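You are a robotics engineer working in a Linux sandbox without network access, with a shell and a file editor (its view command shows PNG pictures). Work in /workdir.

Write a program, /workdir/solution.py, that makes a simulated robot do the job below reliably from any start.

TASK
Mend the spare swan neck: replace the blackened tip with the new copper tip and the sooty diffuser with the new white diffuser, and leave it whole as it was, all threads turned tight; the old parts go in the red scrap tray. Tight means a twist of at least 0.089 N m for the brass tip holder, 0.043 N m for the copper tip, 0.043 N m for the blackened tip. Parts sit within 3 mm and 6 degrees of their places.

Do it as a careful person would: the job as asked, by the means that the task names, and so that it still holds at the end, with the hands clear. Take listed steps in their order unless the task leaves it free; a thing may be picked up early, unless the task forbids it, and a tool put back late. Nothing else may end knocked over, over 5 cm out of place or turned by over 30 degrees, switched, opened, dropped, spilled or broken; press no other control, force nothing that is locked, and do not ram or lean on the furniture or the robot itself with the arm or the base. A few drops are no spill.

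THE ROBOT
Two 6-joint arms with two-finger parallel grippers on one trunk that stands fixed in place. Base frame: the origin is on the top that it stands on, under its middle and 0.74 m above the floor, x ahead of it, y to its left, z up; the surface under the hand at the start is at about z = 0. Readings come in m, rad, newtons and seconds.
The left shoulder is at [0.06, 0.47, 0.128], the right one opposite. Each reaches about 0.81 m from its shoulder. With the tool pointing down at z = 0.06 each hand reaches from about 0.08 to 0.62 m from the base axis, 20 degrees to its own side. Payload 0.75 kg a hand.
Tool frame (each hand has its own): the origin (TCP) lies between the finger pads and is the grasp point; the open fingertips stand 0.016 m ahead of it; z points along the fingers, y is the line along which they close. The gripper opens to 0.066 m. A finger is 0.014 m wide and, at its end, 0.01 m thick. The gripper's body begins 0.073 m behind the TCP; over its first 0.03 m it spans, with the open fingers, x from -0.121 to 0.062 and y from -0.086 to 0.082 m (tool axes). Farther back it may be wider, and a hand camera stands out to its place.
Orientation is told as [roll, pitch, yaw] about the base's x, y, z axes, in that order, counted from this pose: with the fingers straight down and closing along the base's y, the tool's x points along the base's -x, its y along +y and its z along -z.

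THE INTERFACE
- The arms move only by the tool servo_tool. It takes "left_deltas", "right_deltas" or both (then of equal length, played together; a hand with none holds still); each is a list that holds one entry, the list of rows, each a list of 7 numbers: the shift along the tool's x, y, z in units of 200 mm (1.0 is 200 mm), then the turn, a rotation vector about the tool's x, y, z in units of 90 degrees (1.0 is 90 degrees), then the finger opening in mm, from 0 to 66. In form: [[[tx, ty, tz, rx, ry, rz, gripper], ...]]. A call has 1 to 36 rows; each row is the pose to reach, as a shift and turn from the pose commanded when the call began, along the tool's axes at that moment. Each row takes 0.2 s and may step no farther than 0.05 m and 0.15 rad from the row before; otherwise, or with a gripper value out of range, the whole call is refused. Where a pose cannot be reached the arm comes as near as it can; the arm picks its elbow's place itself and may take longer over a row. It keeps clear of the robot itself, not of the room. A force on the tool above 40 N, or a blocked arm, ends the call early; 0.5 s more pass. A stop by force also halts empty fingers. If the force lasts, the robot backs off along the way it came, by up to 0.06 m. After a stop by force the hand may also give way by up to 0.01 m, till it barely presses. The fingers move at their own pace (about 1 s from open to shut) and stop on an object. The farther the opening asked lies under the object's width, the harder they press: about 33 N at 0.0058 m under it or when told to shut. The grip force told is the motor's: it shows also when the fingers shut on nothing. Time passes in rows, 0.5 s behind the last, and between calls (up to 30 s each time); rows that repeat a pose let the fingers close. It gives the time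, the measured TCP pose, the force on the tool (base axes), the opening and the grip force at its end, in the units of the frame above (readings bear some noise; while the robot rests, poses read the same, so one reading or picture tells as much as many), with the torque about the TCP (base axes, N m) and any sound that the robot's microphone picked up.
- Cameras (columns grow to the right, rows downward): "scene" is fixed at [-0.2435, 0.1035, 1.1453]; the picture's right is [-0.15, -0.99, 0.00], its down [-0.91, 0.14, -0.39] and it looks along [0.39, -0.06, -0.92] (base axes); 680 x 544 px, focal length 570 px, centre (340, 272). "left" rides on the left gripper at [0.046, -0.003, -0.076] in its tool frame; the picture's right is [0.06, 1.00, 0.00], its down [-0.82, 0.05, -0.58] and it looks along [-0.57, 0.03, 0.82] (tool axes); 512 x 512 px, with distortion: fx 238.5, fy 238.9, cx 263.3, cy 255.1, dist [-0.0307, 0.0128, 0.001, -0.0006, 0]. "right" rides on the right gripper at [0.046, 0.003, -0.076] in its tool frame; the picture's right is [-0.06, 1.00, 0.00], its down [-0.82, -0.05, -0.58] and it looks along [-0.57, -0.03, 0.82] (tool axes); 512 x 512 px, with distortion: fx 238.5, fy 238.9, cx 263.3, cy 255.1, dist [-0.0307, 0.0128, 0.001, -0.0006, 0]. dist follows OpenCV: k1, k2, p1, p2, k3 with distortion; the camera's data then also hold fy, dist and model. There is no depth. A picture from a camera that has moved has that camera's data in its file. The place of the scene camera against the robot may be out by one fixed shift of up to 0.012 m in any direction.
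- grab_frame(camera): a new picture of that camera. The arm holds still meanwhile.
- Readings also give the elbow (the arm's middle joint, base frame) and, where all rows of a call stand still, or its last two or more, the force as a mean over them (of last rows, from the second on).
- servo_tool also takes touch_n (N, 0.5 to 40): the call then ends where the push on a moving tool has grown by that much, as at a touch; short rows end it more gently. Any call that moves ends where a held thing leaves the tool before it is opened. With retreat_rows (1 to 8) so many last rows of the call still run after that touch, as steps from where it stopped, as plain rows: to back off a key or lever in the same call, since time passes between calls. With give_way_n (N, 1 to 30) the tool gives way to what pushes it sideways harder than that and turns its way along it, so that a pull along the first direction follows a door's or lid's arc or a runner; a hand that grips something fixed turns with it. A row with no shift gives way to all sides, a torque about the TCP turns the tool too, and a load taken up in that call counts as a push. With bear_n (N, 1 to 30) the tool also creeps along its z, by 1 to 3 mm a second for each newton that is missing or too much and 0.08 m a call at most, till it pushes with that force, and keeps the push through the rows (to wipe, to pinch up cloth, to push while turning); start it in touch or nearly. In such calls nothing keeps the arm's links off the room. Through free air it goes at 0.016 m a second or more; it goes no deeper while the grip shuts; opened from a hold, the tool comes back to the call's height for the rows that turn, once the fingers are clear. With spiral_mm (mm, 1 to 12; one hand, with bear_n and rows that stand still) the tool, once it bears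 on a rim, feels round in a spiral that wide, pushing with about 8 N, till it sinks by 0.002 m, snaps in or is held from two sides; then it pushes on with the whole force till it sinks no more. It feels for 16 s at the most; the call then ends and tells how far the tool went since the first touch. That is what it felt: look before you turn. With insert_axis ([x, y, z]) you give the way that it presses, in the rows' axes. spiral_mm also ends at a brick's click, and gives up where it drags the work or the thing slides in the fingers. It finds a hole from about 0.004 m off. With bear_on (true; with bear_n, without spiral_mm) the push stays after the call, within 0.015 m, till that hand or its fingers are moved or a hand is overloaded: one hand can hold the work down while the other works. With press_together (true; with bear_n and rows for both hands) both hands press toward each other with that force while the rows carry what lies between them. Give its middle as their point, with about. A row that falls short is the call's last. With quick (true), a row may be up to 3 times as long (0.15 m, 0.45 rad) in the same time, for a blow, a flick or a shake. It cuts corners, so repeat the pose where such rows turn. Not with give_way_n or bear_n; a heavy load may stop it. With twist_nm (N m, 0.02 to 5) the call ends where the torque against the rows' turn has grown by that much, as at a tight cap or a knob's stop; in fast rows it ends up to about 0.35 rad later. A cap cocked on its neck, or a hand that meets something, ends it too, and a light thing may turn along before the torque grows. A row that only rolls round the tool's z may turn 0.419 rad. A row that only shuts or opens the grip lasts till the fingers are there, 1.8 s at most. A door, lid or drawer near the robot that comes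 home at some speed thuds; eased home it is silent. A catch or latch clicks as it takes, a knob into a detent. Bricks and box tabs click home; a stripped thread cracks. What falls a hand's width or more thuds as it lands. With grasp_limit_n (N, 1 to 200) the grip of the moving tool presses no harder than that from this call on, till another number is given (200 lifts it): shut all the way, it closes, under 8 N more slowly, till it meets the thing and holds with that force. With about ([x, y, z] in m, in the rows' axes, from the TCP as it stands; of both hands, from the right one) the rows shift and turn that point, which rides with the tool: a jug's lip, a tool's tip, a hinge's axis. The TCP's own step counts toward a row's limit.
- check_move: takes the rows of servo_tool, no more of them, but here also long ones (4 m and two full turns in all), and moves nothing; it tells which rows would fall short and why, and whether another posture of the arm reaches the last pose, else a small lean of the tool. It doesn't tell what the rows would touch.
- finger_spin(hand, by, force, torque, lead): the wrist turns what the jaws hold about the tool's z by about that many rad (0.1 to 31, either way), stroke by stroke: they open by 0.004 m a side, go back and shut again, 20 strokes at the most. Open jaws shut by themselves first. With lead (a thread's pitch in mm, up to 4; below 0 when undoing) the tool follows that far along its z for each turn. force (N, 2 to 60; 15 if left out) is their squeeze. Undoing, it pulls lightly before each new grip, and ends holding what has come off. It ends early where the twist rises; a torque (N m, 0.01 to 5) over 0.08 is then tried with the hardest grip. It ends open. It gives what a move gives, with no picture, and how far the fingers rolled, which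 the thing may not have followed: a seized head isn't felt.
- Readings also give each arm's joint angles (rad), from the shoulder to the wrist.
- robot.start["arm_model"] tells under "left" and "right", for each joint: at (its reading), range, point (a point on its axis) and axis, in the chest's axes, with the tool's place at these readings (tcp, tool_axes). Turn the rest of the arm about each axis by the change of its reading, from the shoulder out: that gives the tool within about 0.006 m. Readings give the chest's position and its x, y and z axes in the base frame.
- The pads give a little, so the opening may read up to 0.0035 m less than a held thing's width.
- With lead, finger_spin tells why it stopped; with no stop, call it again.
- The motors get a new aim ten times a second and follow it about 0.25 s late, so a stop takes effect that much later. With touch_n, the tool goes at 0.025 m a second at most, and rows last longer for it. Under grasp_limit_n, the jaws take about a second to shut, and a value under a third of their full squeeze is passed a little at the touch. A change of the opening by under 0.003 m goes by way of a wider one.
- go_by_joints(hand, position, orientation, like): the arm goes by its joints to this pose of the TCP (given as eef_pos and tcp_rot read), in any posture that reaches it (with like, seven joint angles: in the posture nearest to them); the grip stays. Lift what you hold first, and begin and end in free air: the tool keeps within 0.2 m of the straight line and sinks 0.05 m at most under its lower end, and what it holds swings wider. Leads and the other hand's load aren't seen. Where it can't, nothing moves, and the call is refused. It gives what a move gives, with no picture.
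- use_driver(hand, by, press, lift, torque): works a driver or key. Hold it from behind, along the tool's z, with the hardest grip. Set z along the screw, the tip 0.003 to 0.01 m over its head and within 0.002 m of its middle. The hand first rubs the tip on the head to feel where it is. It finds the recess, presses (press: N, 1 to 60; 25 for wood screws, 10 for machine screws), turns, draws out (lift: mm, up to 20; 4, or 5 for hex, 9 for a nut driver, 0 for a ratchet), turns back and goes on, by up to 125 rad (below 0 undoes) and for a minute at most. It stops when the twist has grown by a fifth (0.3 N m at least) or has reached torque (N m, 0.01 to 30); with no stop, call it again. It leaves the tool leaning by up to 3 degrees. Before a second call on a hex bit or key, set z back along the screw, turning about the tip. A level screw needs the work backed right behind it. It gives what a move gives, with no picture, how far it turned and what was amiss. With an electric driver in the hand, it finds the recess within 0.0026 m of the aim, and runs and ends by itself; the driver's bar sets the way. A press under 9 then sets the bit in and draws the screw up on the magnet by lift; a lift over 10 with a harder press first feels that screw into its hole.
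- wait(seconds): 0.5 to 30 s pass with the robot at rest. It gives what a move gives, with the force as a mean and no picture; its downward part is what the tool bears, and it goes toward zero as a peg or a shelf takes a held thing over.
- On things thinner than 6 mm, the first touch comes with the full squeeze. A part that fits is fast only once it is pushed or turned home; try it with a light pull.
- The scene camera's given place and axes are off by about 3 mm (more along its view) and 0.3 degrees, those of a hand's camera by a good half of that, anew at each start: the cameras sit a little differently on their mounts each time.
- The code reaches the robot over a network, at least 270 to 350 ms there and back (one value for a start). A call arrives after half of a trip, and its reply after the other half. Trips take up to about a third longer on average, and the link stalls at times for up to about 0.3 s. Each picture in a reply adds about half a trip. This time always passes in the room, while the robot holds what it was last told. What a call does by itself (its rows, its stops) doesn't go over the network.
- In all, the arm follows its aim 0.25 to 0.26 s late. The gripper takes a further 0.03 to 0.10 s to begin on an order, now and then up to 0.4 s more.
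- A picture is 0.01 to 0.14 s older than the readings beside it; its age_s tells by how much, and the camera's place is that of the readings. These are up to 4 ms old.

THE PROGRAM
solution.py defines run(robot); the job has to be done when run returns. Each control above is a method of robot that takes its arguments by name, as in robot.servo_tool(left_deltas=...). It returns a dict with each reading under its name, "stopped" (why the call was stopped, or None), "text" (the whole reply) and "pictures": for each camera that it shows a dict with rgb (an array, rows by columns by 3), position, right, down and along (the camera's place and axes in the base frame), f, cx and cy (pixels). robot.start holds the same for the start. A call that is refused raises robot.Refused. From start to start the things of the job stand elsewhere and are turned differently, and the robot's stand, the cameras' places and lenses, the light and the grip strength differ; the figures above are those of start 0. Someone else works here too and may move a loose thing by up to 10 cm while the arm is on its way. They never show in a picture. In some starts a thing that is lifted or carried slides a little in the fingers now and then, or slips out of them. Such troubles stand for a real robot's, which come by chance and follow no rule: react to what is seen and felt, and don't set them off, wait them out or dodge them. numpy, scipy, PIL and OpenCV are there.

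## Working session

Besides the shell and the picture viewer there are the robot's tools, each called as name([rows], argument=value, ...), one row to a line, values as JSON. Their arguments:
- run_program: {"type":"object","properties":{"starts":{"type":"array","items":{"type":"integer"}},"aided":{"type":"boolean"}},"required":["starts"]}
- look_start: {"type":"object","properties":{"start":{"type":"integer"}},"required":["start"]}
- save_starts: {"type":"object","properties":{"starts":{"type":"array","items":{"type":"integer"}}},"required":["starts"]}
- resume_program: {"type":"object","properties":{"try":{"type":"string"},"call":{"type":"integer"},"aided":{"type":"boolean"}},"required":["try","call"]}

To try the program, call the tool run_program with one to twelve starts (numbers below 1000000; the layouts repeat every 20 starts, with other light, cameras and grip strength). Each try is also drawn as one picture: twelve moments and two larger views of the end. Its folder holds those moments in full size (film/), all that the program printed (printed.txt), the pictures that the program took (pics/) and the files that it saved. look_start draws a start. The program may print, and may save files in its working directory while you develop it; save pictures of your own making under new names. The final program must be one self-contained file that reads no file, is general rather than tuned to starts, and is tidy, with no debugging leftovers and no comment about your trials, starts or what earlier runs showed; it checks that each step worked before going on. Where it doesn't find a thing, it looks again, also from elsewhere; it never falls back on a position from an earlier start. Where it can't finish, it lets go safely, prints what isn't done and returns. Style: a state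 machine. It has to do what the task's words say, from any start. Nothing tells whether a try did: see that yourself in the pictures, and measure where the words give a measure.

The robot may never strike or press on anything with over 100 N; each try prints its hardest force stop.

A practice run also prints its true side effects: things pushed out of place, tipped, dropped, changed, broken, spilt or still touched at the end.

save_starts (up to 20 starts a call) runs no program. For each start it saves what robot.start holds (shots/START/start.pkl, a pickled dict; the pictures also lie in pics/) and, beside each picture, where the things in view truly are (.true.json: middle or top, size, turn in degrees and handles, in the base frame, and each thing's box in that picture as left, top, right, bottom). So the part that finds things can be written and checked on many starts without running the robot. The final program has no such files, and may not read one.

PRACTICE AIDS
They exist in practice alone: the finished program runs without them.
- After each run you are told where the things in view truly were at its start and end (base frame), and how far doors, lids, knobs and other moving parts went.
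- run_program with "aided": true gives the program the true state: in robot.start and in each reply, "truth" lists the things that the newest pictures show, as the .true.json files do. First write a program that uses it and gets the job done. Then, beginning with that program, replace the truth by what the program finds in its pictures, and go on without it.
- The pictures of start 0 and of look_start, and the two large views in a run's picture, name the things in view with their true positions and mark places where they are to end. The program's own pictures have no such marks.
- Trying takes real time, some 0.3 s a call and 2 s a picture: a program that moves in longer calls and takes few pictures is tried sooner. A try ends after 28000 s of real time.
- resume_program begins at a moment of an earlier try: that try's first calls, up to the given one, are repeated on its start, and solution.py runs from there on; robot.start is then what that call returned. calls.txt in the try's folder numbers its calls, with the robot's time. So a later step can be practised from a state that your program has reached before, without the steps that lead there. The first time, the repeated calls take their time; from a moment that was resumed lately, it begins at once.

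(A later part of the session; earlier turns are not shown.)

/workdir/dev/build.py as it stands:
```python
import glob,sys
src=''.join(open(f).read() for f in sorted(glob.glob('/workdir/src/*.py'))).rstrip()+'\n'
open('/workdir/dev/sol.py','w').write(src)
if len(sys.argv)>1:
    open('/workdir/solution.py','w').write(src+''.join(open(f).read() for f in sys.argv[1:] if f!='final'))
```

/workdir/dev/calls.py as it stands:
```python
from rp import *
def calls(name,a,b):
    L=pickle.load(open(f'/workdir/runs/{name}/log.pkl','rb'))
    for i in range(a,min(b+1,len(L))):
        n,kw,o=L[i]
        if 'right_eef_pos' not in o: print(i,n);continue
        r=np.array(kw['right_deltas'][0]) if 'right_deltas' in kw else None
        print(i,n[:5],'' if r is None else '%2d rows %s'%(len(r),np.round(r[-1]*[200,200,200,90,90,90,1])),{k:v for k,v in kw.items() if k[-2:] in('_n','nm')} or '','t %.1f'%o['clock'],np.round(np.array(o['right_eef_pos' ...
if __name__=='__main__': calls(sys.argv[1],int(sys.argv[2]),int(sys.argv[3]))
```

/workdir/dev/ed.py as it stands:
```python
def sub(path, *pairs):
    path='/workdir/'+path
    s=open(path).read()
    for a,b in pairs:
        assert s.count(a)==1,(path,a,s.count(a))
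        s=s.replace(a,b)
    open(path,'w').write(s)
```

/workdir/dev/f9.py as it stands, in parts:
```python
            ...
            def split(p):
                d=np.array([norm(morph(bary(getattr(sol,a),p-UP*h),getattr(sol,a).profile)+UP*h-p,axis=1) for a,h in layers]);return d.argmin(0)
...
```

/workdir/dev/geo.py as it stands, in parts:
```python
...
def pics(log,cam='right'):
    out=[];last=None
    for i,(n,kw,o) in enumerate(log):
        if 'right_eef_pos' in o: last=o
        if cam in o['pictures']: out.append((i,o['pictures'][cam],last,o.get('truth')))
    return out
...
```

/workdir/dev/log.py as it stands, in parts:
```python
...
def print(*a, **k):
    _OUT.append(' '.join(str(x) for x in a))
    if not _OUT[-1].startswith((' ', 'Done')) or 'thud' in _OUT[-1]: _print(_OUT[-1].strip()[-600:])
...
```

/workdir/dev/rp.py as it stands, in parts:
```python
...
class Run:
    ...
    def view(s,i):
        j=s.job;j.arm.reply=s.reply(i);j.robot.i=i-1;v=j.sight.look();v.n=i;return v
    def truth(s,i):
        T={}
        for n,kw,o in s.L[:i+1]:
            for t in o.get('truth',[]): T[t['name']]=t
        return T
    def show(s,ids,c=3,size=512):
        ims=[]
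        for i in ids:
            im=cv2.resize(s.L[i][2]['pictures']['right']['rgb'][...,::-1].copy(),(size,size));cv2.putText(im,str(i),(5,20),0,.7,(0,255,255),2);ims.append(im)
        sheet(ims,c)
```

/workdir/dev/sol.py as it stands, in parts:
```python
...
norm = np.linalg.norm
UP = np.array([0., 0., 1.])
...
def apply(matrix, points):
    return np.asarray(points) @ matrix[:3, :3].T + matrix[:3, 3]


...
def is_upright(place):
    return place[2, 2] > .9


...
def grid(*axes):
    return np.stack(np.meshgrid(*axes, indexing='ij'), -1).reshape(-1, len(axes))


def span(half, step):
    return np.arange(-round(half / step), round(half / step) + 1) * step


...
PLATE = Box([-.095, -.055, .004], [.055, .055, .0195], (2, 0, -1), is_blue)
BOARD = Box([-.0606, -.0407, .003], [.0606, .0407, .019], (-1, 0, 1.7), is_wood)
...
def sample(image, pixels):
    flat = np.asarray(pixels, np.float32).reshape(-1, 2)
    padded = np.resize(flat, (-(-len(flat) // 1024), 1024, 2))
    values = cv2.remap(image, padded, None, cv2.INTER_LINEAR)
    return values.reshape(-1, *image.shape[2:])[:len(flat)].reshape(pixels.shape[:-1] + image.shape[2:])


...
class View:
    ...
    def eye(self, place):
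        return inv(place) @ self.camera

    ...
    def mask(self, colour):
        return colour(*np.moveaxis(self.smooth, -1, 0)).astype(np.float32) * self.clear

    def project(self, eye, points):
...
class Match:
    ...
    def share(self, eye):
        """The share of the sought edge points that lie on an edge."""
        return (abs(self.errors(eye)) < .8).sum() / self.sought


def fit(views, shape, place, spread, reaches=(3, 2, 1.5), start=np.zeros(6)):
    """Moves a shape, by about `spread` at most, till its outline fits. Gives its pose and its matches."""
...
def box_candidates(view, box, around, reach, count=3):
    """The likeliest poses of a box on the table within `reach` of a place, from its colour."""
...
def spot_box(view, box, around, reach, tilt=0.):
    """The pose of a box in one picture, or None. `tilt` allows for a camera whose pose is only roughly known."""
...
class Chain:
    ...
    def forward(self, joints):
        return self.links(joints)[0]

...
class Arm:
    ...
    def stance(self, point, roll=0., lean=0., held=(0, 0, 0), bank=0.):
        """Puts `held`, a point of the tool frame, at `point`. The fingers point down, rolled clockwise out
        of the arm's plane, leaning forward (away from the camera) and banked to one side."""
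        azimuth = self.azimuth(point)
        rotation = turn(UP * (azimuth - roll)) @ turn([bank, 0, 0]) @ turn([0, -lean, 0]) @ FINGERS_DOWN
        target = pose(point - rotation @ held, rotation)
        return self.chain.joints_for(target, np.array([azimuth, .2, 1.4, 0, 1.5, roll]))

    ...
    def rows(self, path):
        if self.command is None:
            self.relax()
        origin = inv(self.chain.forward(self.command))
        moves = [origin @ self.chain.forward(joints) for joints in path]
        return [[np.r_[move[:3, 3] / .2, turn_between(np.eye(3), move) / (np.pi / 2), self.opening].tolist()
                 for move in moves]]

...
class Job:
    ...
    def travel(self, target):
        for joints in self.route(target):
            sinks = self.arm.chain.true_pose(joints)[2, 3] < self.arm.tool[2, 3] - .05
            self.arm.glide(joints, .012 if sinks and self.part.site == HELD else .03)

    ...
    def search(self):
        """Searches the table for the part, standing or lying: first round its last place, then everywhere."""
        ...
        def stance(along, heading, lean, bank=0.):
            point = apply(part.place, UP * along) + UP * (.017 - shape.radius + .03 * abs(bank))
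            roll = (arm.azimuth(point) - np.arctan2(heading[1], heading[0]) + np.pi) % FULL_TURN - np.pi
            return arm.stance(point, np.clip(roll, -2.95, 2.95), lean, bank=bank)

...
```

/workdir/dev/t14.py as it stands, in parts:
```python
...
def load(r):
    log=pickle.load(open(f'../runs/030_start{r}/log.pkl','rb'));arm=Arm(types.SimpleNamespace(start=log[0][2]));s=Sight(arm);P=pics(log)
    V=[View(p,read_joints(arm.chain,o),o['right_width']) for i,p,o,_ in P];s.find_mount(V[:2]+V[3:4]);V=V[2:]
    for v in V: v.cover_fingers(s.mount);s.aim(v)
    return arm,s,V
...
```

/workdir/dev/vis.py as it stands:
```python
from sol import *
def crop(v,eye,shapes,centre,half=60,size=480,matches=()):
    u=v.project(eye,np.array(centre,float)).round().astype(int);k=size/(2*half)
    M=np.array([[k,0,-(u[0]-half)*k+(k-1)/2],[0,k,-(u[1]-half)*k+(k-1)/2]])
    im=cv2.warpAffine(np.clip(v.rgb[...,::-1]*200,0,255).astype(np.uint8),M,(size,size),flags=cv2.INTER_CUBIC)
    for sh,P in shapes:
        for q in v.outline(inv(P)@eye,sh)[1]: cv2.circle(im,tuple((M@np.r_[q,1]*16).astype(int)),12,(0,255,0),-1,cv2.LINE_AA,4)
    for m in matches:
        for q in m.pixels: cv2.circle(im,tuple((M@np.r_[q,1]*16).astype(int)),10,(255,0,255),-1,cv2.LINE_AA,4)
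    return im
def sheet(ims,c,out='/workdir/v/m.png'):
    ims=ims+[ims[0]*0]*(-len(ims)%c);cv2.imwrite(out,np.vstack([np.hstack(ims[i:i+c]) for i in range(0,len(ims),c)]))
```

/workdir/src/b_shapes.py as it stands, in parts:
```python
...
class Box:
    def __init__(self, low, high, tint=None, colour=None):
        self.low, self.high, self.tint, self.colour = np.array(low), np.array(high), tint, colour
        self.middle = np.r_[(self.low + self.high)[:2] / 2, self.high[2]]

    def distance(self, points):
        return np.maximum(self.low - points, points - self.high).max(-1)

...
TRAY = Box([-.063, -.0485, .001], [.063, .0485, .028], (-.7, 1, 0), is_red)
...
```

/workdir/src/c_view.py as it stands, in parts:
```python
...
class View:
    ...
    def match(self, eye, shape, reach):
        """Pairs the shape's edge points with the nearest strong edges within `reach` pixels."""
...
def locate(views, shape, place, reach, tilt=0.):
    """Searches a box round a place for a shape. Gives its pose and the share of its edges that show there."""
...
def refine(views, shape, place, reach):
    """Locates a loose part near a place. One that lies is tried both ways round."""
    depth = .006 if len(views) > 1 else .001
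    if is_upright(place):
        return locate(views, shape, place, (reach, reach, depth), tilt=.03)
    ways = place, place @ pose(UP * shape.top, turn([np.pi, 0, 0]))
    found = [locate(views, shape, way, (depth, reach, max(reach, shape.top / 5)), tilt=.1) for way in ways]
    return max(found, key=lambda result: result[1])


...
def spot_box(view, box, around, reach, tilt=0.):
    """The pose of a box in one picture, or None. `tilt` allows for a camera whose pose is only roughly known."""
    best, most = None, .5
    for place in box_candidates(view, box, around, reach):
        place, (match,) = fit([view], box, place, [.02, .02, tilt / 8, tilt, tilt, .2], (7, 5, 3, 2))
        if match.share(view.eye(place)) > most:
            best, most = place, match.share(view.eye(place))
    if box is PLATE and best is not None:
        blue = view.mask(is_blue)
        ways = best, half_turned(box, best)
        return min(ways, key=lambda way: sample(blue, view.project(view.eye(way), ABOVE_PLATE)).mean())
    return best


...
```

```bash
cd /workdir/dev && python3 -c "
import pickle,re
L=pickle.load(open('../runs/037_start19/log.pkl','rb'))
C=[o['text'] for n,k,o in L if n=='check_move']
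print(len(C))
for g in list(range(0,9))+list(range(23,28)):
    print('--',g)
    last=[t for t in C[g*5:g*5+5] if 'every row' not in t][-1:]
    for t in last: print(re.sub(r'\s+',' ',t)[:420])
"; head -24 ../runs/037_start19/detail.txt | cut -c1-100
```

```text
219
-- 0
right hand would fall short: row 8, 9 (row 8: the arm would meet the robot's body; short by 0.01 m and 0.0 rad; no clear posture reaches the last pose from here; it does with the tool turned by [-0.192, -0.192, 0.0] rad about the base axes)
-- 1
right hand would fall short: row 8, 9 (row 8: the arm would meet the robot's body; short by 0.007 m and 0.0 rad; no clear posture reaches the last pose from here; it does with the tool turned by [-0.192, -0.175, 0.035] rad about the base axes)
-- 2
right hand would fall short: row 7, 8, 9 (row 7: the arm would meet the robot's body; short by 0.012 m and 0.017 rad; no clear posture reaches the last pose from here; it does with the tool turned by [-0.192, -0.175, 0.07] rad about the base axes)
-- 3
right hand would fall short: row 7, 8, 9 (row 7: the arm would meet the robot's body; short by 0.006 m and 0.017 rad; another posture of the arm reaches the last pose)
-- 4
right hand would fall short: row 8, 9, 10 (row 8: the arm would meet the robot's body; short by 0.01 m and 0.052 rad; another posture of the arm reaches the last pose)
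-- 5
right hand would fall short: row 12, 13 (row 12: the arm would meet the robot's body; short by 0.004 m and 0.0 rad; no clear posture reaches the last pose from here; it does with the tool turned by [-0.244, -0.07, 0.0] rad about the base axes)
-- 6
right hand would fall short: row 11 (row 11: the arm would meet the robot's body; short by 0.016 m and 0.0 rad; no clear posture reaches the last pose from here; it does with the tool turned by [-0.122, -0.209, 0.087] rad about the base axes)
-- 7
right hand would fall short: row 12, 13 (row 12: the arm would meet the robot's body; short by 0.01 m and 0.0 rad; no clear posture reaches the last pose from here; it does with the tool turned by [-0.07, -0.244, 0.0] rad about the base axes)
-- 8
right hand would fall short: row 9, 10, 11 (row 9: the arm would meet the robot's body; short by 0.008 m and 0.017 rad; no clear posture reaches the last pose from here; it does with the tool turned by [-0.227, -0.122, 0.0] rad about the base axes)
-- 23
right hand would fall short: row 6, 7, 8 (row 6: the arm would meet the robot's body; short by 0.006 m and 0.0 rad; no clear posture reaches the last pose from here)
-- 24
right hand would fall short: row 7, 8 (row 7: the arm would meet the robot's body; short by 0.012 m and 0.0 rad; another posture of the arm reaches the last pose)
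-- 25
right hand would fall short: row 6, 7, 8 (row 6: the arm would meet the robot's body; short by 0.005 m and 0.017 rad; another posture of the arm reaches the last pose)
-- 26
right hand would fall short: row 8, 9, 10 (row 8: the arm would meet the robot's body; short by 0.009 m and 0.052 rad; no clear posture reaches the last pose from here; it does with the tool turned by [0.0, 0.209, -0.175] rad about the base axes)
-- 27
right hand would fall short: row 11, 12 (row 11: the arm would meet the robot's body; short by 0.006 m and 0.0 rad; no clear posture reaches the last pose from here; it does with the tool turned by [-0.122, -0.227, 0.0] rad about the base axes)
z 0.017 roll 0.0 lean 0.00 bank 0.0: r 0.135
z 0.017 roll 0.0 lean -0.20 bank 0.0: r 0.125
z 0.017 roll 0.0 lean -0.35 bank 0.0: r 0.120
z 0.017 roll 0.0 lean -0.50 bank 0.0: r 0.125
z 0.017 roll 0.0 lean -0.70 bank 0.0: r 0.125
z 0.017 roll 0.5 lean 0.00 bank 0.0: r 0.150
z 0.017 roll 0.5 lean -0.35 bank 0.0: r 0.135
z 0.017 roll -0.5 lean 0.00 bank 0.0: r 0.160
z 0.017 roll -0.5 lean -0.35 bank 0.0: r 0.140
z 0.017 roll 1.0 lean 0.00 bank 0.0: r 0.170
z 0.017 roll 1.0 lean -0.35 bank 0.0: r 0.155
z 0.017 roll -1.0 lean 0.00 bank 0.0: r 0.175
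z 0.017 roll -1.0 lean -0.35 bank 0.0: r 0.165
z 0.017 roll 1.6 lean 0.00 bank 0.0: r 0.185
z 0.017 roll 1.6 lean 0.00 bank 0.2: r 0.215
z 0.017 roll 1.6 lean 0.00 bank -0.2: r 0.165
z 0.017 roll -1.6 lean 0.00 bank 0.0: r 0.180
z 0.017 roll -1.6 lean 0.00 bank 0.2: r 0.165
z 0.017 roll -1.6 lean 0.00 bank -0.2: r 0.210
z 0.017 roll 2.2 lean 0.00 bank 0.0: r 0.175
z 0.017 roll 2.9 lean 0.00 bank 0.0: r 0.165
z 0.017 roll 2.9 lean 0.35 bank 0.0: r 0.130
z 0.017 roll 2.9 lean 0.90 bank 0.0: r 0.220
z 0.038 roll 0.0 lean 0.00 bank 0.0: r 0.135
```

```bash
cd /workdir && cat > dev/x2.py <<'E'

def main(job):
    import re
    arm = job.arm; sh = arm.chain.shoulder * [1, 1, 0]; d = np.array([0, 1., 0])
    print('shoulder', arm.chain.shoulder * 1000)
    rs = np.arange(.15, .07, -.003)
    def least(z, roll, lean, bank=0., opening=26, d=d):
        arm.opening = opening
        path = [arm.stance(sh + d * .2 + UP * h, roll, lean * s, bank=bank * s) for h, s in ((.15, .3), (.1, .7), (.07, 1), (z, 1))] + [arm.stance(sh + d * r + UP * z, roll, lean, bank=bank) for r in [.18, .165, *rs]]
        t = arm.robot.check_move(right_deltas=arm.rows(path))['text']
        m = re.search(r'row (\d+): ([^;]*)', t)
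        if not m: return 'all'
        k = int(m[1]) - 7
        return '%s%s' % (round(rs[k] * 1000) if k >= 0 else 'row' + m[1], '' if 'body' in m[2] else '(' + m[2][:24] + ')')
    for roll, leans in ((0, (0, -.2, -.35, -.5, -.65, -.8)), (.2, (-.35, -.5)), (-.2, (-.35, -.5)), (3., (.35, .5, .65, .8, 1.))):
        job.travel(arm.stance(sh + d * .21 + UP * .2, roll))
        for lean in leans:
            print('roll %.1f lean %.2f:' % (roll, lean), [least(z, roll, lean) for z in (.01, .02, .03, .04, .05, .07, .1)], 'shut/open', least(.03, roll, lean, opening=0), least(.03, roll, lean, opening=66), 'az', least(.03, roll, lean, d=np.array([.6, .8, 0])))
E
python3 dev/build.py dev/log.py dev/x2.py
```

```text
(no output)
```

run_program(starts=[1], aided=true)

```text
start 1: the program ran to its end; ended at 107 s after 160 calls; force stops 0; side effects: none; picture: runs/038_start1/film.png
truly, at the start (base frame, m): swan neck holder middle [0.153, -0.068, 0.075], turned -55.0 degrees; white diffuser middle [0.149, -0.249, 0.028], turned -88.0 degrees; copper tip middle [0.062, -0.344, 0.015], turned -33.0 degrees; nickel gas shroud middle [0.168, -0.09, 0.154], turned -55.0 degrees; blackened tip middle [0.168, -0.09, 0.179], turned -55.0 degrees; red scrap tray top [0.163, 0.141, 0.004], turned -93.0 degrees; spares board middle [0.15, -0.277, 0.013], turned -88.0 degrees
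truly, at the end (base frame, m): swan neck holder middle [0.153, -0.068, 0.075], turned -55.0 degrees; white diffuser middle [0.149, -0.249, 0.028], turned -88.0 degrees; copper tip middle [0.062, -0.344, 0.015], turned -33.0 degrees; nickel gas shroud middle [0.168, -0.09, 0.154], turned -55.0 degrees; blackened tip middle [0.168, -0.09, 0.179], turned -55.0 degrees; red scrap tray top [0.163, 0.141, 0.004], turned -93.0 degrees; spares board middle [0.15, -0.277, 0.013], turned -88.0 degrees; neck leaflet middle [0.44, -0.052, 0.133], turned -108.0 degrees
shoulder [  60.  -469.8  127.9]
roll 0.0 lean 0.00: ['150', '132', '132', '132', '120', '111', '111'] shut/open 132 132 az 135
roll 0.0 lean -0.20: ['123', '123', '123', '120', '117', '117', '117'] shut/open 123 123 az 126
roll 0.0 lean -0.35: ['114', '114', '114', '117', '117', '117', '117'] shut/open 114 114 az 117
roll 0.0 lean -0.50: ['108', '108', '111', '117', '120', '120', '117'] shut/open 111 111 az 114
roll 0.0 lean -0.65: ['102', '105', '111', '120', '120', '120', '117'] shut/open 111 111 az 114
roll 0.0 lean -0.80: ['99', '102', '111', '120', '123', '123', '117'] shut/open 111 111 az 117
roll 0.2 lean -0.35: ['114', '114', '114', '114', '117', '117', '117'] shut/open 114 114 az 126
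roll 0.2 lean -0.50: ['105', '105', '111', '114', '117', '117', '117'] shut/open 111 111 az 120
roll -0.2 lean -0.35: ['120', '123', '123', '120', '123', '123', '123'] shut/open 123 123 az 117
roll -0.2 lean -0.50: ['114', '114', '117', '123', '126', '126', '123'] shut/open 117 117 az 114
roll 3.0 lean 0.35: ['120', '120', '120', '120', '123', '123', '120'] shut/open 120 120 az 117
roll 3.0 lean 0.50: ['135(joint 6 at its end (1 is)', '132(joint 6 at its end (1 is)', '126(joint 6 at its end (1 is)', '123', '126', '126', '126'] shut/open 126(joint 6 at its end (1 is) 126(joint 6 at its end (1 is) az 120(joint 6 at its end (1 is)
roll 3.0 lean 0.65: ['row4(joint 6 at its end (1 is)', 'row5(joint 6 at its end (1 is)', 'row5(joint 6 at its end (1 is)', 'row5(joint 6 at its end (1 is)', 'row6(joint 6 at its end (1 is)', '150(joint 6 at its end (1 is)', '135(joint 6 at its end (1 is)'] shut/open row5(joint 6 at its end (1 is) row5(joint 6 at its end (1 is) az row6(joint 6 at its end (1 is)
roll 3.0 lean 0.80: ['row4(joint 6 at its end (1 is)', 'row4(joint 6 at its end (1 is)', 'row4(joint 6 at its end (1 is)', 'row4(joint 6 at its end (1 is)', 'row4(joint 6 at its end (1 is)', 'row5(joint 6 at its end (1 is)', 'row5(joint 6 at its end (1 is)'] shut/open row4(joint 6 at its end (1 is) row4(joint 6 at its end (1 is) az row4(joint 6 at its end (1 is)
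roll 3.0 lean 1.00: ['row3(joint 6 at its end (1 is)', 'row3(joint 6 at its end (1 is)', 'row3(joint 6 at its end (1 is)', 'row3(joint 6 at its end (1 is)', 'row3(joint 6 at its end (1 is)', 'row3(joint 6 at its end (1 is)', 'row3(joint 6 at its end (1 is)'] shut/open row3(joint 6 at its end (1 is) row3(joint 6 at its end (1 is) az row3(joint 6 at its end (1 is)
cpu 30 calls 161 pics 0
```

```bash
cd /workdir && grep -h -E 'pull|lower' runs/036_start{0,3,5,11,1}/detail.txt | awk '{printf "%s | ", $0} END{print ""}' | sed 's/ \+/ /g' | cut -c1-5000; python3 dev/calls.py 036_start3 300 345 | cut -c1-170
```

```text
 lower left 1.9 calls 1 [True] | pull True [192.4, 198.3] | lower left -1.3 calls 1 [False] | pull False [171.6, 172.3, 172.0] | pull True [172.2, 179.2] | lower left 1.7 calls 1 [True] | lower left -1.5 calls 1 [False] | lower left -1.0 calls 1 [False] | lower left 0.7 calls 1 [False] | pull False [167.9, 167.9, 167.8] | lower left 0.5 calls 1 [False] | pull False [188.0, 188.3, 188.2] | lower left -6.4 calls 1 [False] | lower left 0.9 calls 1 [True] | pull True [193.3, 199.6] | lower left -1.7 calls 1 [False] | pull False [172.7, 173.0, 173.2] | pull True [173.8, 179.9] | lower left 0.7 calls 1 [True] | lower left -2.1 calls 1 [False] | lower left -1.6 calls 1 [False] | lower left -0.7 calls 1 [False] | pull False [168.4, 168.7, 168.2] | lower left 1.8 calls 1 [True] | pull True [193.9, 199.6] | lower left -4.4 calls 1 [False] | pull False [172.8, 172.9, 172.8] | pull True [173.4, 180.0] | lower left -0.3 calls 1 [True] | lower left -4.6 calls 1 [False] | lower left -0.9 calls 1 [False] | lower left -0.7 calls 1 [False] | pull False [167.7, 167.6, 167.6] | lower left -0.7 calls 1 [False] | pull False [192.2, 192.3, 192.3] | lower left -5.1 calls 1 [False] |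 lower left 1.6 calls 1 [True] | pull True [194.6, 200.6] | lower left -2.4 calls 1 [False] | pull False [173.8, 173.9, 173.8] | pull True [174.7, 181.6] | lower left 0.1 calls 1 [True] | lower left -3.1 calls 1 [False] | lower left -0.9 calls 1 [False] | lower left 0.5 calls 1 [False] | pull False [168.1, 168.3, 167.9] | lower left -0.4 calls 1 [False] | pull False [192.6, 192.7, 192.6] | lower left -5.1 calls 1 [False] | lower left 0.2 calls 1 [True] | pull True [195.6, 200.9] | lower left -2.4 calls 1 [False] | pull True [173.6, 180.1] | lower left -1.2 calls 1 [True] | lower left -2.2 calls 1 [False] | lower left -0.7 calls 1 [False] | lower left 0.3 calls 1 [False] | pull False [170.7, 170.8, 170.6] | 
300 servo  1 rows [-0. -0.  0.  0.  0.  3.  0.]  t 719.4 [139.6 -79.  168.2] w 0.0139 g 33 F [-7.4, -10.7, -0.2]  
301 servo  1 rows [-0. -0.  0.  0.  0.  3.  0.]  t 720.4 [139.4 -79.1 168.2] w 0.0139 g 33 F [-6.0, -11.1, 1.1]  
302 servo  1 rows [-0. -0.  0.  0.  0.  3.  0.]  t 721.5 [139.2 -79.2 168.3] w 0.0139 g 33 F [-5.7, -11.1, 0.0]  
303 servo  1 rows [-0. -0.  0.  0.  0.  3.  0.]  t 722.5 [139.1 -79.3 168.2] w 0.0139 g 33 F [-6.5, -10.4, 0.4]  
304 servo  1 rows [-0. -0.  0.  0.  0.  3.  0.]  t 723.5 [138.8 -79.3 168.3] w 0.0139 g 33 F [-6.6, -10.5, 0.4]  
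305 servo  1 rows [-0. -0.  0.  0.  0.  3.  0.]  t 724.6 [138.6 -79.4 168.4] w 0.0139 g 33 F [-6.8, -9.8, -0.2]  
306 servo  1 rows [-0. -0.  0.  0.  0.  3.  0.]  t 725.6 [138.4 -79.3 168.7] w 0.0139 g 32 F [-6.1, -9.8, -0.8]  
307 servo  1 rows [-0. -0.  0.  0.  0.  3.  0.]  t 726.6 [138.1 -79.2 168.8] w 0.0139 g 33 F [-6.9, -10.8, 0.3]  
308 servo  1 rows [-0. -0.  0.  0.  0.  3.  0.]  t 727.7 [137.9 -79.2 168.9] w 0.0139 g 33 F [-7.5, -9.0, 0.9]  
309 servo  1 rows [-0. -0.  0.  0.  0.  3.  0.]  t 728.7 [137.5 -79.4 168.8] w 0.0139 g 33 F [-7.9, -9.1, 1.1]  
310 servo  1 rows [-0. -0.  0.  0.  0.  3.  0.]  t 729.8 [137.1 -79.3 168.9] w 0.0139 g 34 F [-7.3, -9.8, 3.8]  
311 servo  1 rows [-0. -0.  0.  0.  0.  3.  0.]  t 730.8 [136.8 -79.3 168.8] w 0.0139 g 33 F [-7.0, -9.2, 0.8]  
312 servo  1 rows [-0. -0.  0.  0.  0.  3.  0.]  t 732.1 [136.5 -79.2 168.8] w 0.0139 g 34 F [-6.8, -9.5, 0.5]  
313 servo  1 rows [-0. -0.  0.  0.  0.  3.  0.]  t 733.1 [136.  -79.  168.9] w 0.0139 g 33 F [-8.0, -7.5, 1.6]  
314 servo  1 rows [-0. -0.  0.  0.  0.  3.  0.]  t 734.2 [135.5 -78.9 168.8] w 0.0139 g 33 F [-9.1, -6.8, 2.8]  
315 servo  1 rows [-0. -0.  0.  0.  0.  3.  0.]  t 735.2 [135.6 -79.1 168.8] w 0.0138 g 33 F [-8.5, -6.4, 2.2]  
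316 servo  1 rows [-0. -0.  0.  0.  0.  3.  0.]  t 736.2 [135.2 -79.  168.8] w 0.0138 g 33 F [-7.6, -6.0, 1.4]  
317 servo  1 rows [-0. -0.  0.  0.  0.  3.  0.]  t 737.3 [134.6 -78.9 168.8] w 0.0138 g 33 F [-8.3, -8.6, -0.4]  
318 servo  1 rows [-0. -0.  0.  0.  0.  3.  0.]  t 738.4 [134.4 -78.7 168.9] w 0.0138 g 32 F [-9.4, -6.3, 2.0]  
319 servo  1 rows [-0. -0.  0.  0.  0.  3.  0.]  t 739.4 [134.2 -78.7 168.7] w 0.0138 g 33 F [-8.5, -4.8, 1.3]  
320 servo  1 rows [-0. -0.  0.  0.  0.  3.  0.]  t 740.5 [134.  -78.5 168.7] w 0.0138 g 33 F [-8.4, -6.1, 1.7]  
321 servo  1 rows [-0. -0.  0.  0.  0.  3.  0.]  t 741.5 [133.7 -78.4 168.7] w 0.0138 g 33 F [-9.5, -5.4, 1.3]  
322 servo  2 rows [-0. -0.  0.  0.  0.  8.  0.]  t 742.8 [132.7 -77.6 168.9] w 0.0138 g 33 F [-9.9, -4.4, 4.2]  
323 servo  2 rows [-0. -0.  0.  0.  0.  8.  0.]  t 744.0 [132.3 -77.4 169. ] w 0.0138 g 33 F [-9.4, -2.5, -3.0]  
324 servo  1 rows [-0. -0.  0.  0.  0.  3.  0.]  t 745.0 [132.1 -77.1 169. ] w 0.0138 g 32 F [-9.8, -2.4, -2.2]  
325 servo  1 rows [-0. -0.  0.  0.  0.  3.  0.]  t 746.1 [131.9 -76.9 169. ] w 0.0138 g 33 F [-9.0, -1.5, -2.6]  
326 servo  1 rows [-0. -0.  0.  0.  0.  3.  0.]  t 747.1 [131.6 -76.5 168.7] w 0.0138 g 33 F [-9.5, -2.0, -2.9]  
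327 servo  1 rows [-0. -0.  0.  0.  0.  3.  0.]  t 748.2 [131.4 -76.2 168.7] w 0.0138 g 33 F [-9.1, -1.1, -2.4]  
328 servo  1 rows [-0. -0.  0.  0.  0.  3.  0.]  t 749.2 [131.1 -76.  168.7] w 0.0138 g 33 F [-9.8, -1.2, -0.1]  
329 servo  1 rows [-0. -0.  0.  0.  0.  3.  0.]  t 750.3 [130.6 -75.7 168.7] w 0.0138 g 33 F [-9.7, -1.5, -0.1]  
330 servo  2 rows [-0. -0.  0.  0. -0.  8.  0.]  t 751.5 [130.3 -75.4 168.7] w 0.0138 g 33 F [-10.5, -2.4, -5.2]  
331 servo  1 rows [-0. -0.  0.  0.  0.  3.  0.]  t 752.5 [130.3 -75.3 168.8] w 0.0138 g 33 F [-9.2, -3.2, -7.0]  
332 servo  1 rows [-0. -0.  0.  0.  0.  3.  0.]  t 753.6 [130.4 -75.3 168.9] w 0.0138 g 33 F [-10.5, 0.7, -3.6]  
333 servo  2 rows [-0. -0.  0.  0. -0.  8.  0.]  t 754.9 [130.4 -75.3 168.9] w 0.0138 g 33 F [-9.2, -0.4, -4.3]  
334 servo  2 rows [-0. -0.  0.  0. -0.  8.  0.]  t 756.2 [130.5 -75.3 168.9] w 0.0139 g 33 F [-9.8, -1.0, -7.6]  
335 servo  2 rows [-0. -0.  0.  0. -0.  8.  0.]  t 757.4 [130.7 -75.3 168.8] w 0.0139 g 33 F [-8.9, -1.1, -5.4]  
336 servo  2 rows [-0. -0.  0.  0. -0.  8.  0.]  t 758.7 [130.8 -75.3 168.7] w 0.0139 g 33 F [-9.9, -0.2, -4.9]  
337 servo  2 rows [-0. -0.  0.  0. -0.  8.  0.]  t 759.9 [131.6 -75.2 168.8] w 0.0139 g 33 F [-8.0, -1.2, -7.2]  
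338 servo  2 rows [-0. -0.  0.  0. -0.  8.  0.]  t 761.1 [132.1 -75.3 168.7] w 0.0138 g 32 F [-8.0, 0.5, -7.6]  
339 servo  2 rows [-0. -0.  0.  0. -0.  8.  0.]  t 762.4 [132.9 -75.1 168.7] w 0.0138 g 33 F [-7.8, -2.0, -9.1]  
340 servo  2 rows [-0. -0.  0.  0. -0.  8.  0.]  t 763.7 [133.7 -75.3 168.5] w 0.0138 g 33 F [-7.7, 0.1, -4.5]  
341 servo  2 rows [-0. -0.  0.  0. -0.  8.  0.]  t 765.0 [134.2 -75.2 168.2] w 0.0138 g 33 F [-6.0, -1.7, -8.8]  
342 servo  2 rows [-0. -0.  0.  0. -0.  8.  0.]  t 766.2 [135.2 -75.3 168.2] w 0.0138 g 33 F [-6.5, 0.8, -7.2]  
343 servo  2 rows [-0. -0.  0.  0. -0.  8.  0.]  t 767.5 [135.7 -75.3 167.9] w 0.0138 g 34 F [-6.7, -0.5, -0.7]  
344 servo  2 rows [-0. -0.  0.  0. -0.  8.  0.]  t 768.7 [136.4 -75.1 167.4] w 0.0138 g 33 F [-4.7, 1.7, -3.1]  
345 servo  2 rows [-0. -0.  0.  0. -0.  8.  0.]  t 769.9 [137.4 -75.3 167.7] w 0.0138 g 33 F [-3.9, 1.7, -0.6]  
```

```bash
cd /workdir/dev && python3 -c "
from rp import *
import glob
E=[]
for d in sorted(glob.glob('../runs/03[0-6]_start*/cal.pkl')):
    try:
        n=d.split('/')[2];e=pickle.load(open(d,'rb'))
    except Exception as x: continue
    if len(E)==0: R=Run('036_start0');a=R.job.arm
    a.chain.errors=e[0];g=a.stance(np.array([.06,-.345,.02]),0,-.35);E.append(1000*(a.chain.forward(g)[:3,3]-[.06,-.345,.02]))
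E=np.array(E);print(len(E),np.round(E[:,1]),np.round(E[:,2]))
"; grep -v '^    ' ../runs/036_start1/detail.txt | head -12 | cut -c1-150
```

```text
23 [ -0.  -0.  -8.  -2.   1.  -3.  -4.   6.   0. -11.   3.  -0.   9.  -4.  -2.  -1.  -8.  -3.   2.   7.  -3.   5.   0.] [-1.  3.  0.  1. -1. -3.  1. -2. -0.  2.  0. -2. -2.  0. -2.  2. -0.  1.  0. -2.  2. -3.  0.]
survey: the neck or the board shows in too few pictures
  [28] t=67 -> survey  tool [ 136.1 -266.4  179.9] w 0.0659 
survey: the neck or the board shows in too few pictures
  [56] t=137 -> survey  tool [ 135.3 -268.2  180.9] w 0.0659 
survey: the neck or the board shows in too few pictures
  [84] t=206 -> survey  tool [ 135.9 -267.9  180.2] w 0.0656 
survey: the neck or the board shows in too few pictures
  [112] t=275 -> survey  tool [ 134.7 -268.1  180.7] w 0.0662 
  [137] t=336 -> find  tool [ 142.3 -270.2  157.5] w 0.0659 
  [138] t=349 -> grip_mounted  tool [ 141.9 -270.1  157.9] w 0.0501 
  [148] t=368 -> lift  tool [170.2 -90.2 161.8] w 0.0270 swan [153 -68  75]/-55/0 white[ 149 -249   28]/-88/0 coppe[  62 -344   15]/-33/0 nicke[168 -9
  [151] t=374 -> deliver  tool [170.5 -90.2 254.9] w 0.0270 
```

```bash
cd /workdir/dev && python3 -c "
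from rp import *
R=Run('036_start1');j=R.job
j.arm.chain.errors=np.zeros(8)
ids=[i for i in R.pics if i<28];print(ids)
for i in ids:
    v=R.view(i);rgb=R.L[i][2]['pictures']['right']['rgb']
    p=spot_box(v,PLATE,np.array([.168,-.09,0]),.09,.1);b=spot_box(v,BOARD,np.array([.15,-.277,0]),.09,.1)
    print(i,'table',np.round((rgb[200,200]+2.)/v.rgb[200,200]),'blue %.3f wood %.3f'%(v.mask(is_blue).mean(),v.mask(is_wood).mean()),None if p is None else np.round(p[:3,3]*1000),None if b is None else np.round(b[:3,3]*1000))
R.show(ids[1:13],4,384)
"
```

```text
[4, 6, 7, 9, 11, 13, 15, 17, 19, 21, 23, 25]
4 table [185. 187. 183.] blue 0.047 wood 0.029 [159. -79.   2.] [ 136. -266.   -2.]
6 table [168. 169. 165.] blue 0.056 wood 0.031 [160. -79.   2.] [ 137. -266.   -2.]
7 table [179. 181. 176.] blue 0.056 wood 0.031 [160. -79.   2.] [ 137. -266.   -2.]
9 table [172. 174. 170.] blue 0.055 wood 0.031 [167. -74.   6.] [ 137. -244.  -10.]
11 table [176. 174. 168.] blue 0.039 wood 0.004 None None
13 table [194. 196. 191.] blue 0.061 wood 0.005 None None
15 table [176. 178. 174.] blue 0.036 wood 0.017 [159. -76.  -7.] [ 146. -260.    1.]
17 table [166. 168. 164.] blue 0.007 wood 0.025 None None
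19 table [173. 174. 170.] blue 0.063 wood 0.002 [169. -68.  -4.] None
21 table [184. 186. 182.] blue 0.028 wood 0.027 [162. -80.   1.] [ 139. -268.   -2.]
23 table [179. 181. 176.] blue 0.056 wood 0.051 [169. -73.  -2.] [ 141. -269.   -3.]
25 table [173. 176. 171.] blue 0.043 wood 0.057 [169. -83.   0.] [ 141. -269.   -2.]
```

View /workdir/v/m.png

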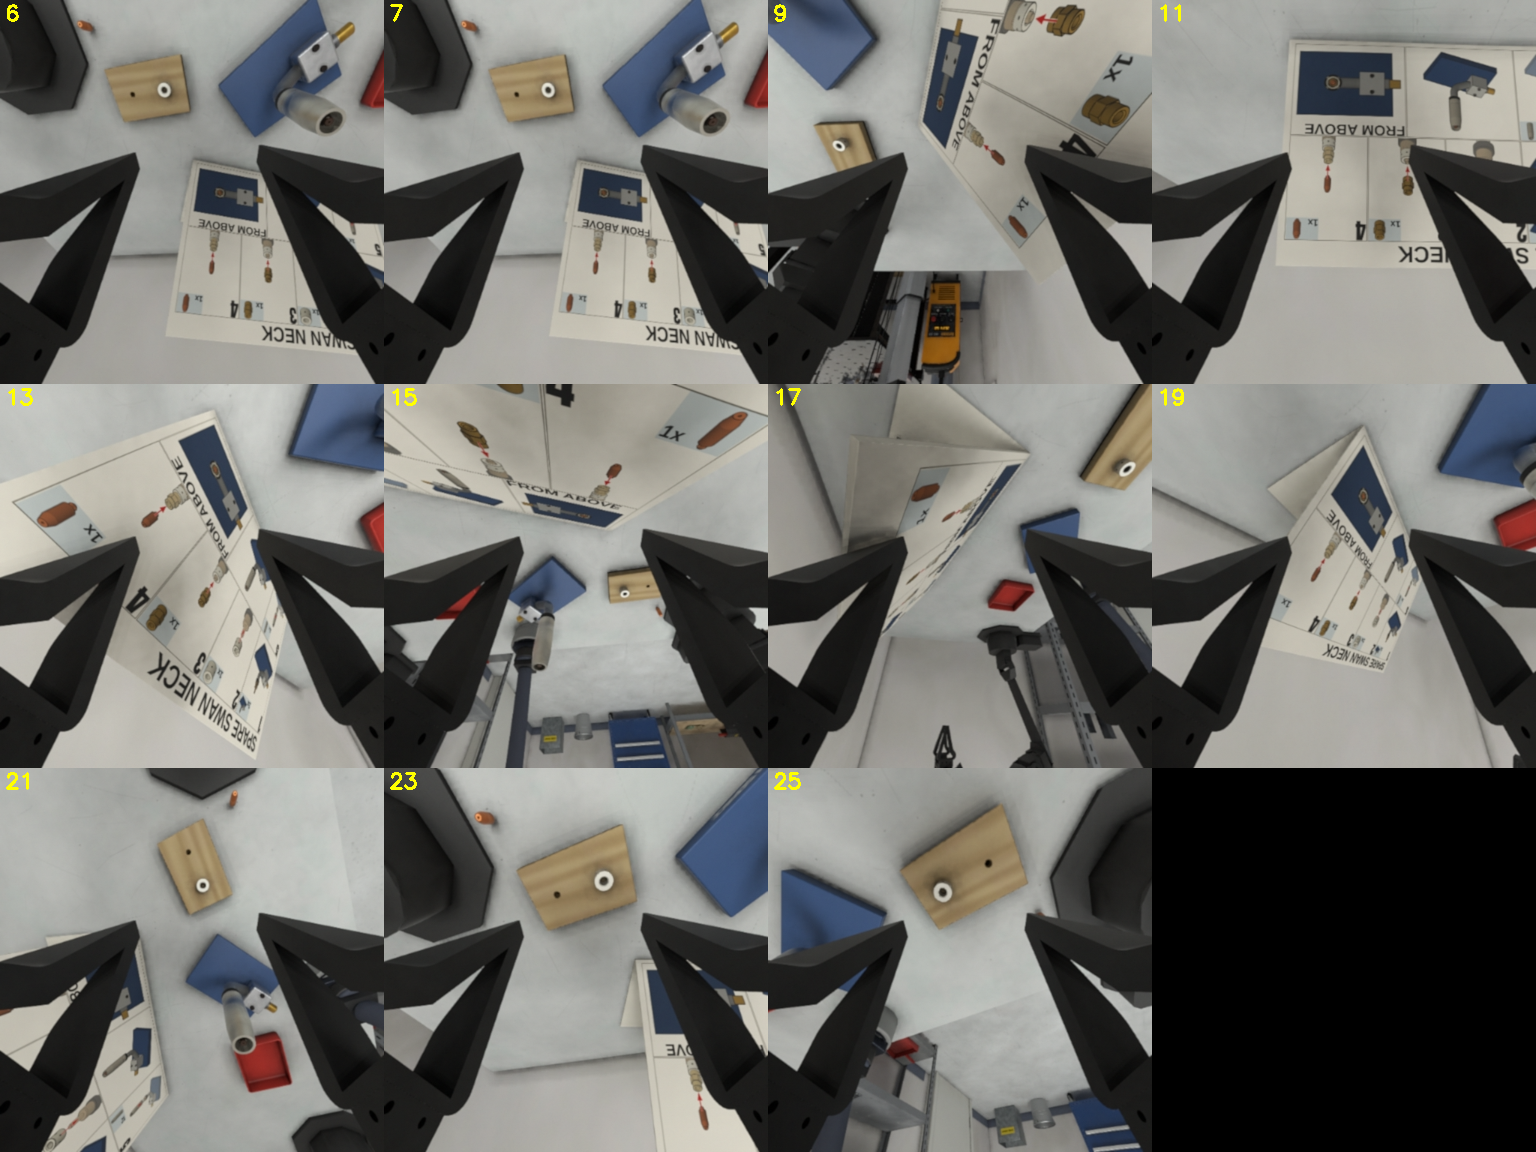

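```bash
cd /workdir/dev && cat > t38.py <<'E'
from rp import *
import glob
ring=np.r_[grid([-.105,.065],span(.06,.015),[.01]),grid(span(.08,.016)-.02,[-.065,.065],[.01])]
real,fake=[],[]
for d in sorted(glob.glob('../runs/03[3-6]_start*/cal.pkl')):
    n=d.split('/')[2]
    try: R=Run(n)
    except Exception as e: print(n,e);continue
    R.job.arm.chain.errors=np.zeros(8);T=np.array(R.truth(30)['swan neck holder']['centre'])
    for i in [i for i in R.pics if i<27][1:]:
        v=R.view(i)
        for p in box_candidates(v,PLATE,np.array([.2,-.1,0]),.22):
            p,(m,)=fit([v],PLATE,p,[.02,.02,.1/8,.1,.1,.2],(7,5,3,2));s=m.share(v.eye(p))
            if s>.4:
                px=v.project(v.eye(p),ring);w=sample(v.mask(is_warm),px).sum()/max(sample(v.clear,px).sum(),1)
                c=apply(p,PLATE.middle);(real if norm((c-T)[:2])<.06 else fake).append((s,w,norm((c-T)[:2]),i,int(n.split('start')[1])))
real,fake=np.array(real),np.array(fake)
print(len(real),'real warm pct',np.percentile(real[:,1],[50,90,97,100]),'share',np.percentile(real[:,0],[3,10,50]));print(real[real[:,1]>.3])
print(len(fake));print(fake[np.argsort(fake[:,1])][:12]);print(np.percentile(fake[:,0],[50,90,100]))
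E
python3 t38.py
```

```text
193 real warm pct [0.04 0.12 0.13 0.18] share [0.56 0.73 0.82]
[]
107
[[ 0.46  0.    0.09 13.   19.  ]
 [ 0.45  0.    0.09 13.   19.  ]
 [ 0.4   0.    0.06 11.   11.  ]
 [ 0.41  0.    0.09 17.    6.  ]
 [ 0.42  0.    0.07  7.    3.  ]
 [ 0.51  0.01  0.07 11.    3.  ]
 [ 0.42  0.01  0.07  7.    3.  ]
 [ 0.43  0.01  0.07  6.    3.  ]
 [ 0.45  0.03  0.08 17.    7.  ]
 [ 0.44  0.03  0.07 11.    2.  ]
 [ 0.41  0.03  0.07  6.    3.  ]
 [ 0.5   0.04  0.07 11.    3.  ]]
[0.58 0.8  0.96]
```

```bash
cd /workdir/dev && cat >> t38.py <<'E'
f=fake[fake[:,0]>.5];print(len(f));print(f[np.argsort(f[:,1])][:16]);print(np.histogram(f[:,1],np.arange(0,1.05,.1))[0])
E
python3 t38.py | tail -19
```

```text
[0.58 0.8  0.96]
76
[[ 0.51  0.01  0.07 11.    3.  ]
 [ 0.5   0.04  0.07 11.    3.  ]
 [ 0.52  0.05  0.08 17.    0.  ]
 [ 0.51  0.07  0.08 17.    0.  ]
 [ 0.55  0.27  0.25 19.   10.  ]
 [ 0.65  0.3   0.2  21.   14.  ]
 [ 0.61  0.41  0.22 23.    5.  ]
 [ 0.5   0.42  0.29  9.   10.  ]
 [ 0.52  0.42  0.23 19.    7.  ]
 [ 0.62  0.43  0.22 23.    5.  ]
 [ 0.53  0.43  0.27 23.   14.  ]
 [ 0.65  0.44  0.23  9.    1.  ]
 [ 0.59  0.45  0.22  9.   14.  ]
 [ 0.54  0.46  0.25 23.    5.  ]
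 [ 0.53  0.46  0.25 23.    5.  ]
 [ 0.56  0.48  0.32  9.    3.  ]]
[ 4  0  2  0 12 17 18 15  8  0]
```

```bash
cd /workdir/dev && cat ed.py && cat > e1.py <<'E'
from ed import sub
sub('src/b_shapes.py', ("""        self.middle = np.r_[(self.low + self.high)[:2] / 2, self.high[2]]
""", """        self.middle = np.r_[(self.low + self.high)[:2] / 2, self.high[2]]
        frame = np.r_[grid([-1, 1], span(1, .25), [0]), grid(span(1, .25), [-1, 1], [0])]
        self.surround = self.middle + frame * ((self.high - self.low) / 2 + .01)
"""))
sub('src/c_view.py', ('''    """The pose of a box in one picture, or None. `tilt` allows for a camera whose pose is only roughly known."""
    best, most = None, .5
''', '''    """The pose of a box in one picture, or None. `tilt` allows for a camera whose pose is only roughly known.
    What has cream paper round it is a drawing on the leaflet."""
    best, most, paper = None, .53, view.mask(is_warm)
'''), ("""        if match.share(view.eye(place)) > most:
            best, most = place, match.share(view.eye(place))
""", """        share, around = match.share(view.eye(place)), view.project(view.eye(place), box.surround)
        if share > most and sample(paper, around).sum() < .25 * sample(view.clear, around).sum():
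            best, most = place, share
"""), ("""    depth = .006 if len(views) > 1 else .001
    if is_upright(place):
        return locate(views, shape, place, (reach, reach, depth), tilt=.03)
""", """    depth = .006 if len(views) > 1 else .001
    if is_upright(place):
        return locate(views, shape, place, (reach, reach, .016 if len(views) > 1 else depth), tilt=.05)
"""))
E
python3 e1.py && python3 build.py && cat > t39.py <<'E'
from rp import *
import glob
res={}
for d in sorted(glob.glob('../runs/03[3-6]_start*/cal.pkl')):
    n=d.split('/')[2];R=Run(n)
    for i in R.pics[1:30]:
        v=R.view(i);j=R.job;T=R.truth(i)
        for name,box,P in (('plate',PLATE,j.bench.neck),('board',BOARD,j.bench.board),('tray',TRAY,j.bench.tray)):
            p,(m,)=fit([v],box,P,[.004,.004,0,0,0,.1],(5,3,2))
            if m.share(v.eye(p))>.53:
                a=v.project(v.eye(p),box.surround);res.setdefault(name,[]).append(sample(v.mask(is_warm),a).sum()/sample(v.clear,a).sum())
for k,x in res.items(): print(k,len(x),np.percentile(x,[50,90,97,99,100]))
E
python3 t39.py
```

```text
def sub(path, *pairs):
    path='/workdir/'+path
    s=open(path).read()
    for a,b in pairs:
        assert s.count(a)==1,(path,a,s.count(a))
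        s=s.replace(a,b)
    open(path,'w').write(s)
plate 406 [0.01 0.11 0.17 0.18 0.24]
board 296 [0.   0.08 0.14 0.17 0.21]
tray 259 [0.15 0.34 0.4  0.44 0.61]
```

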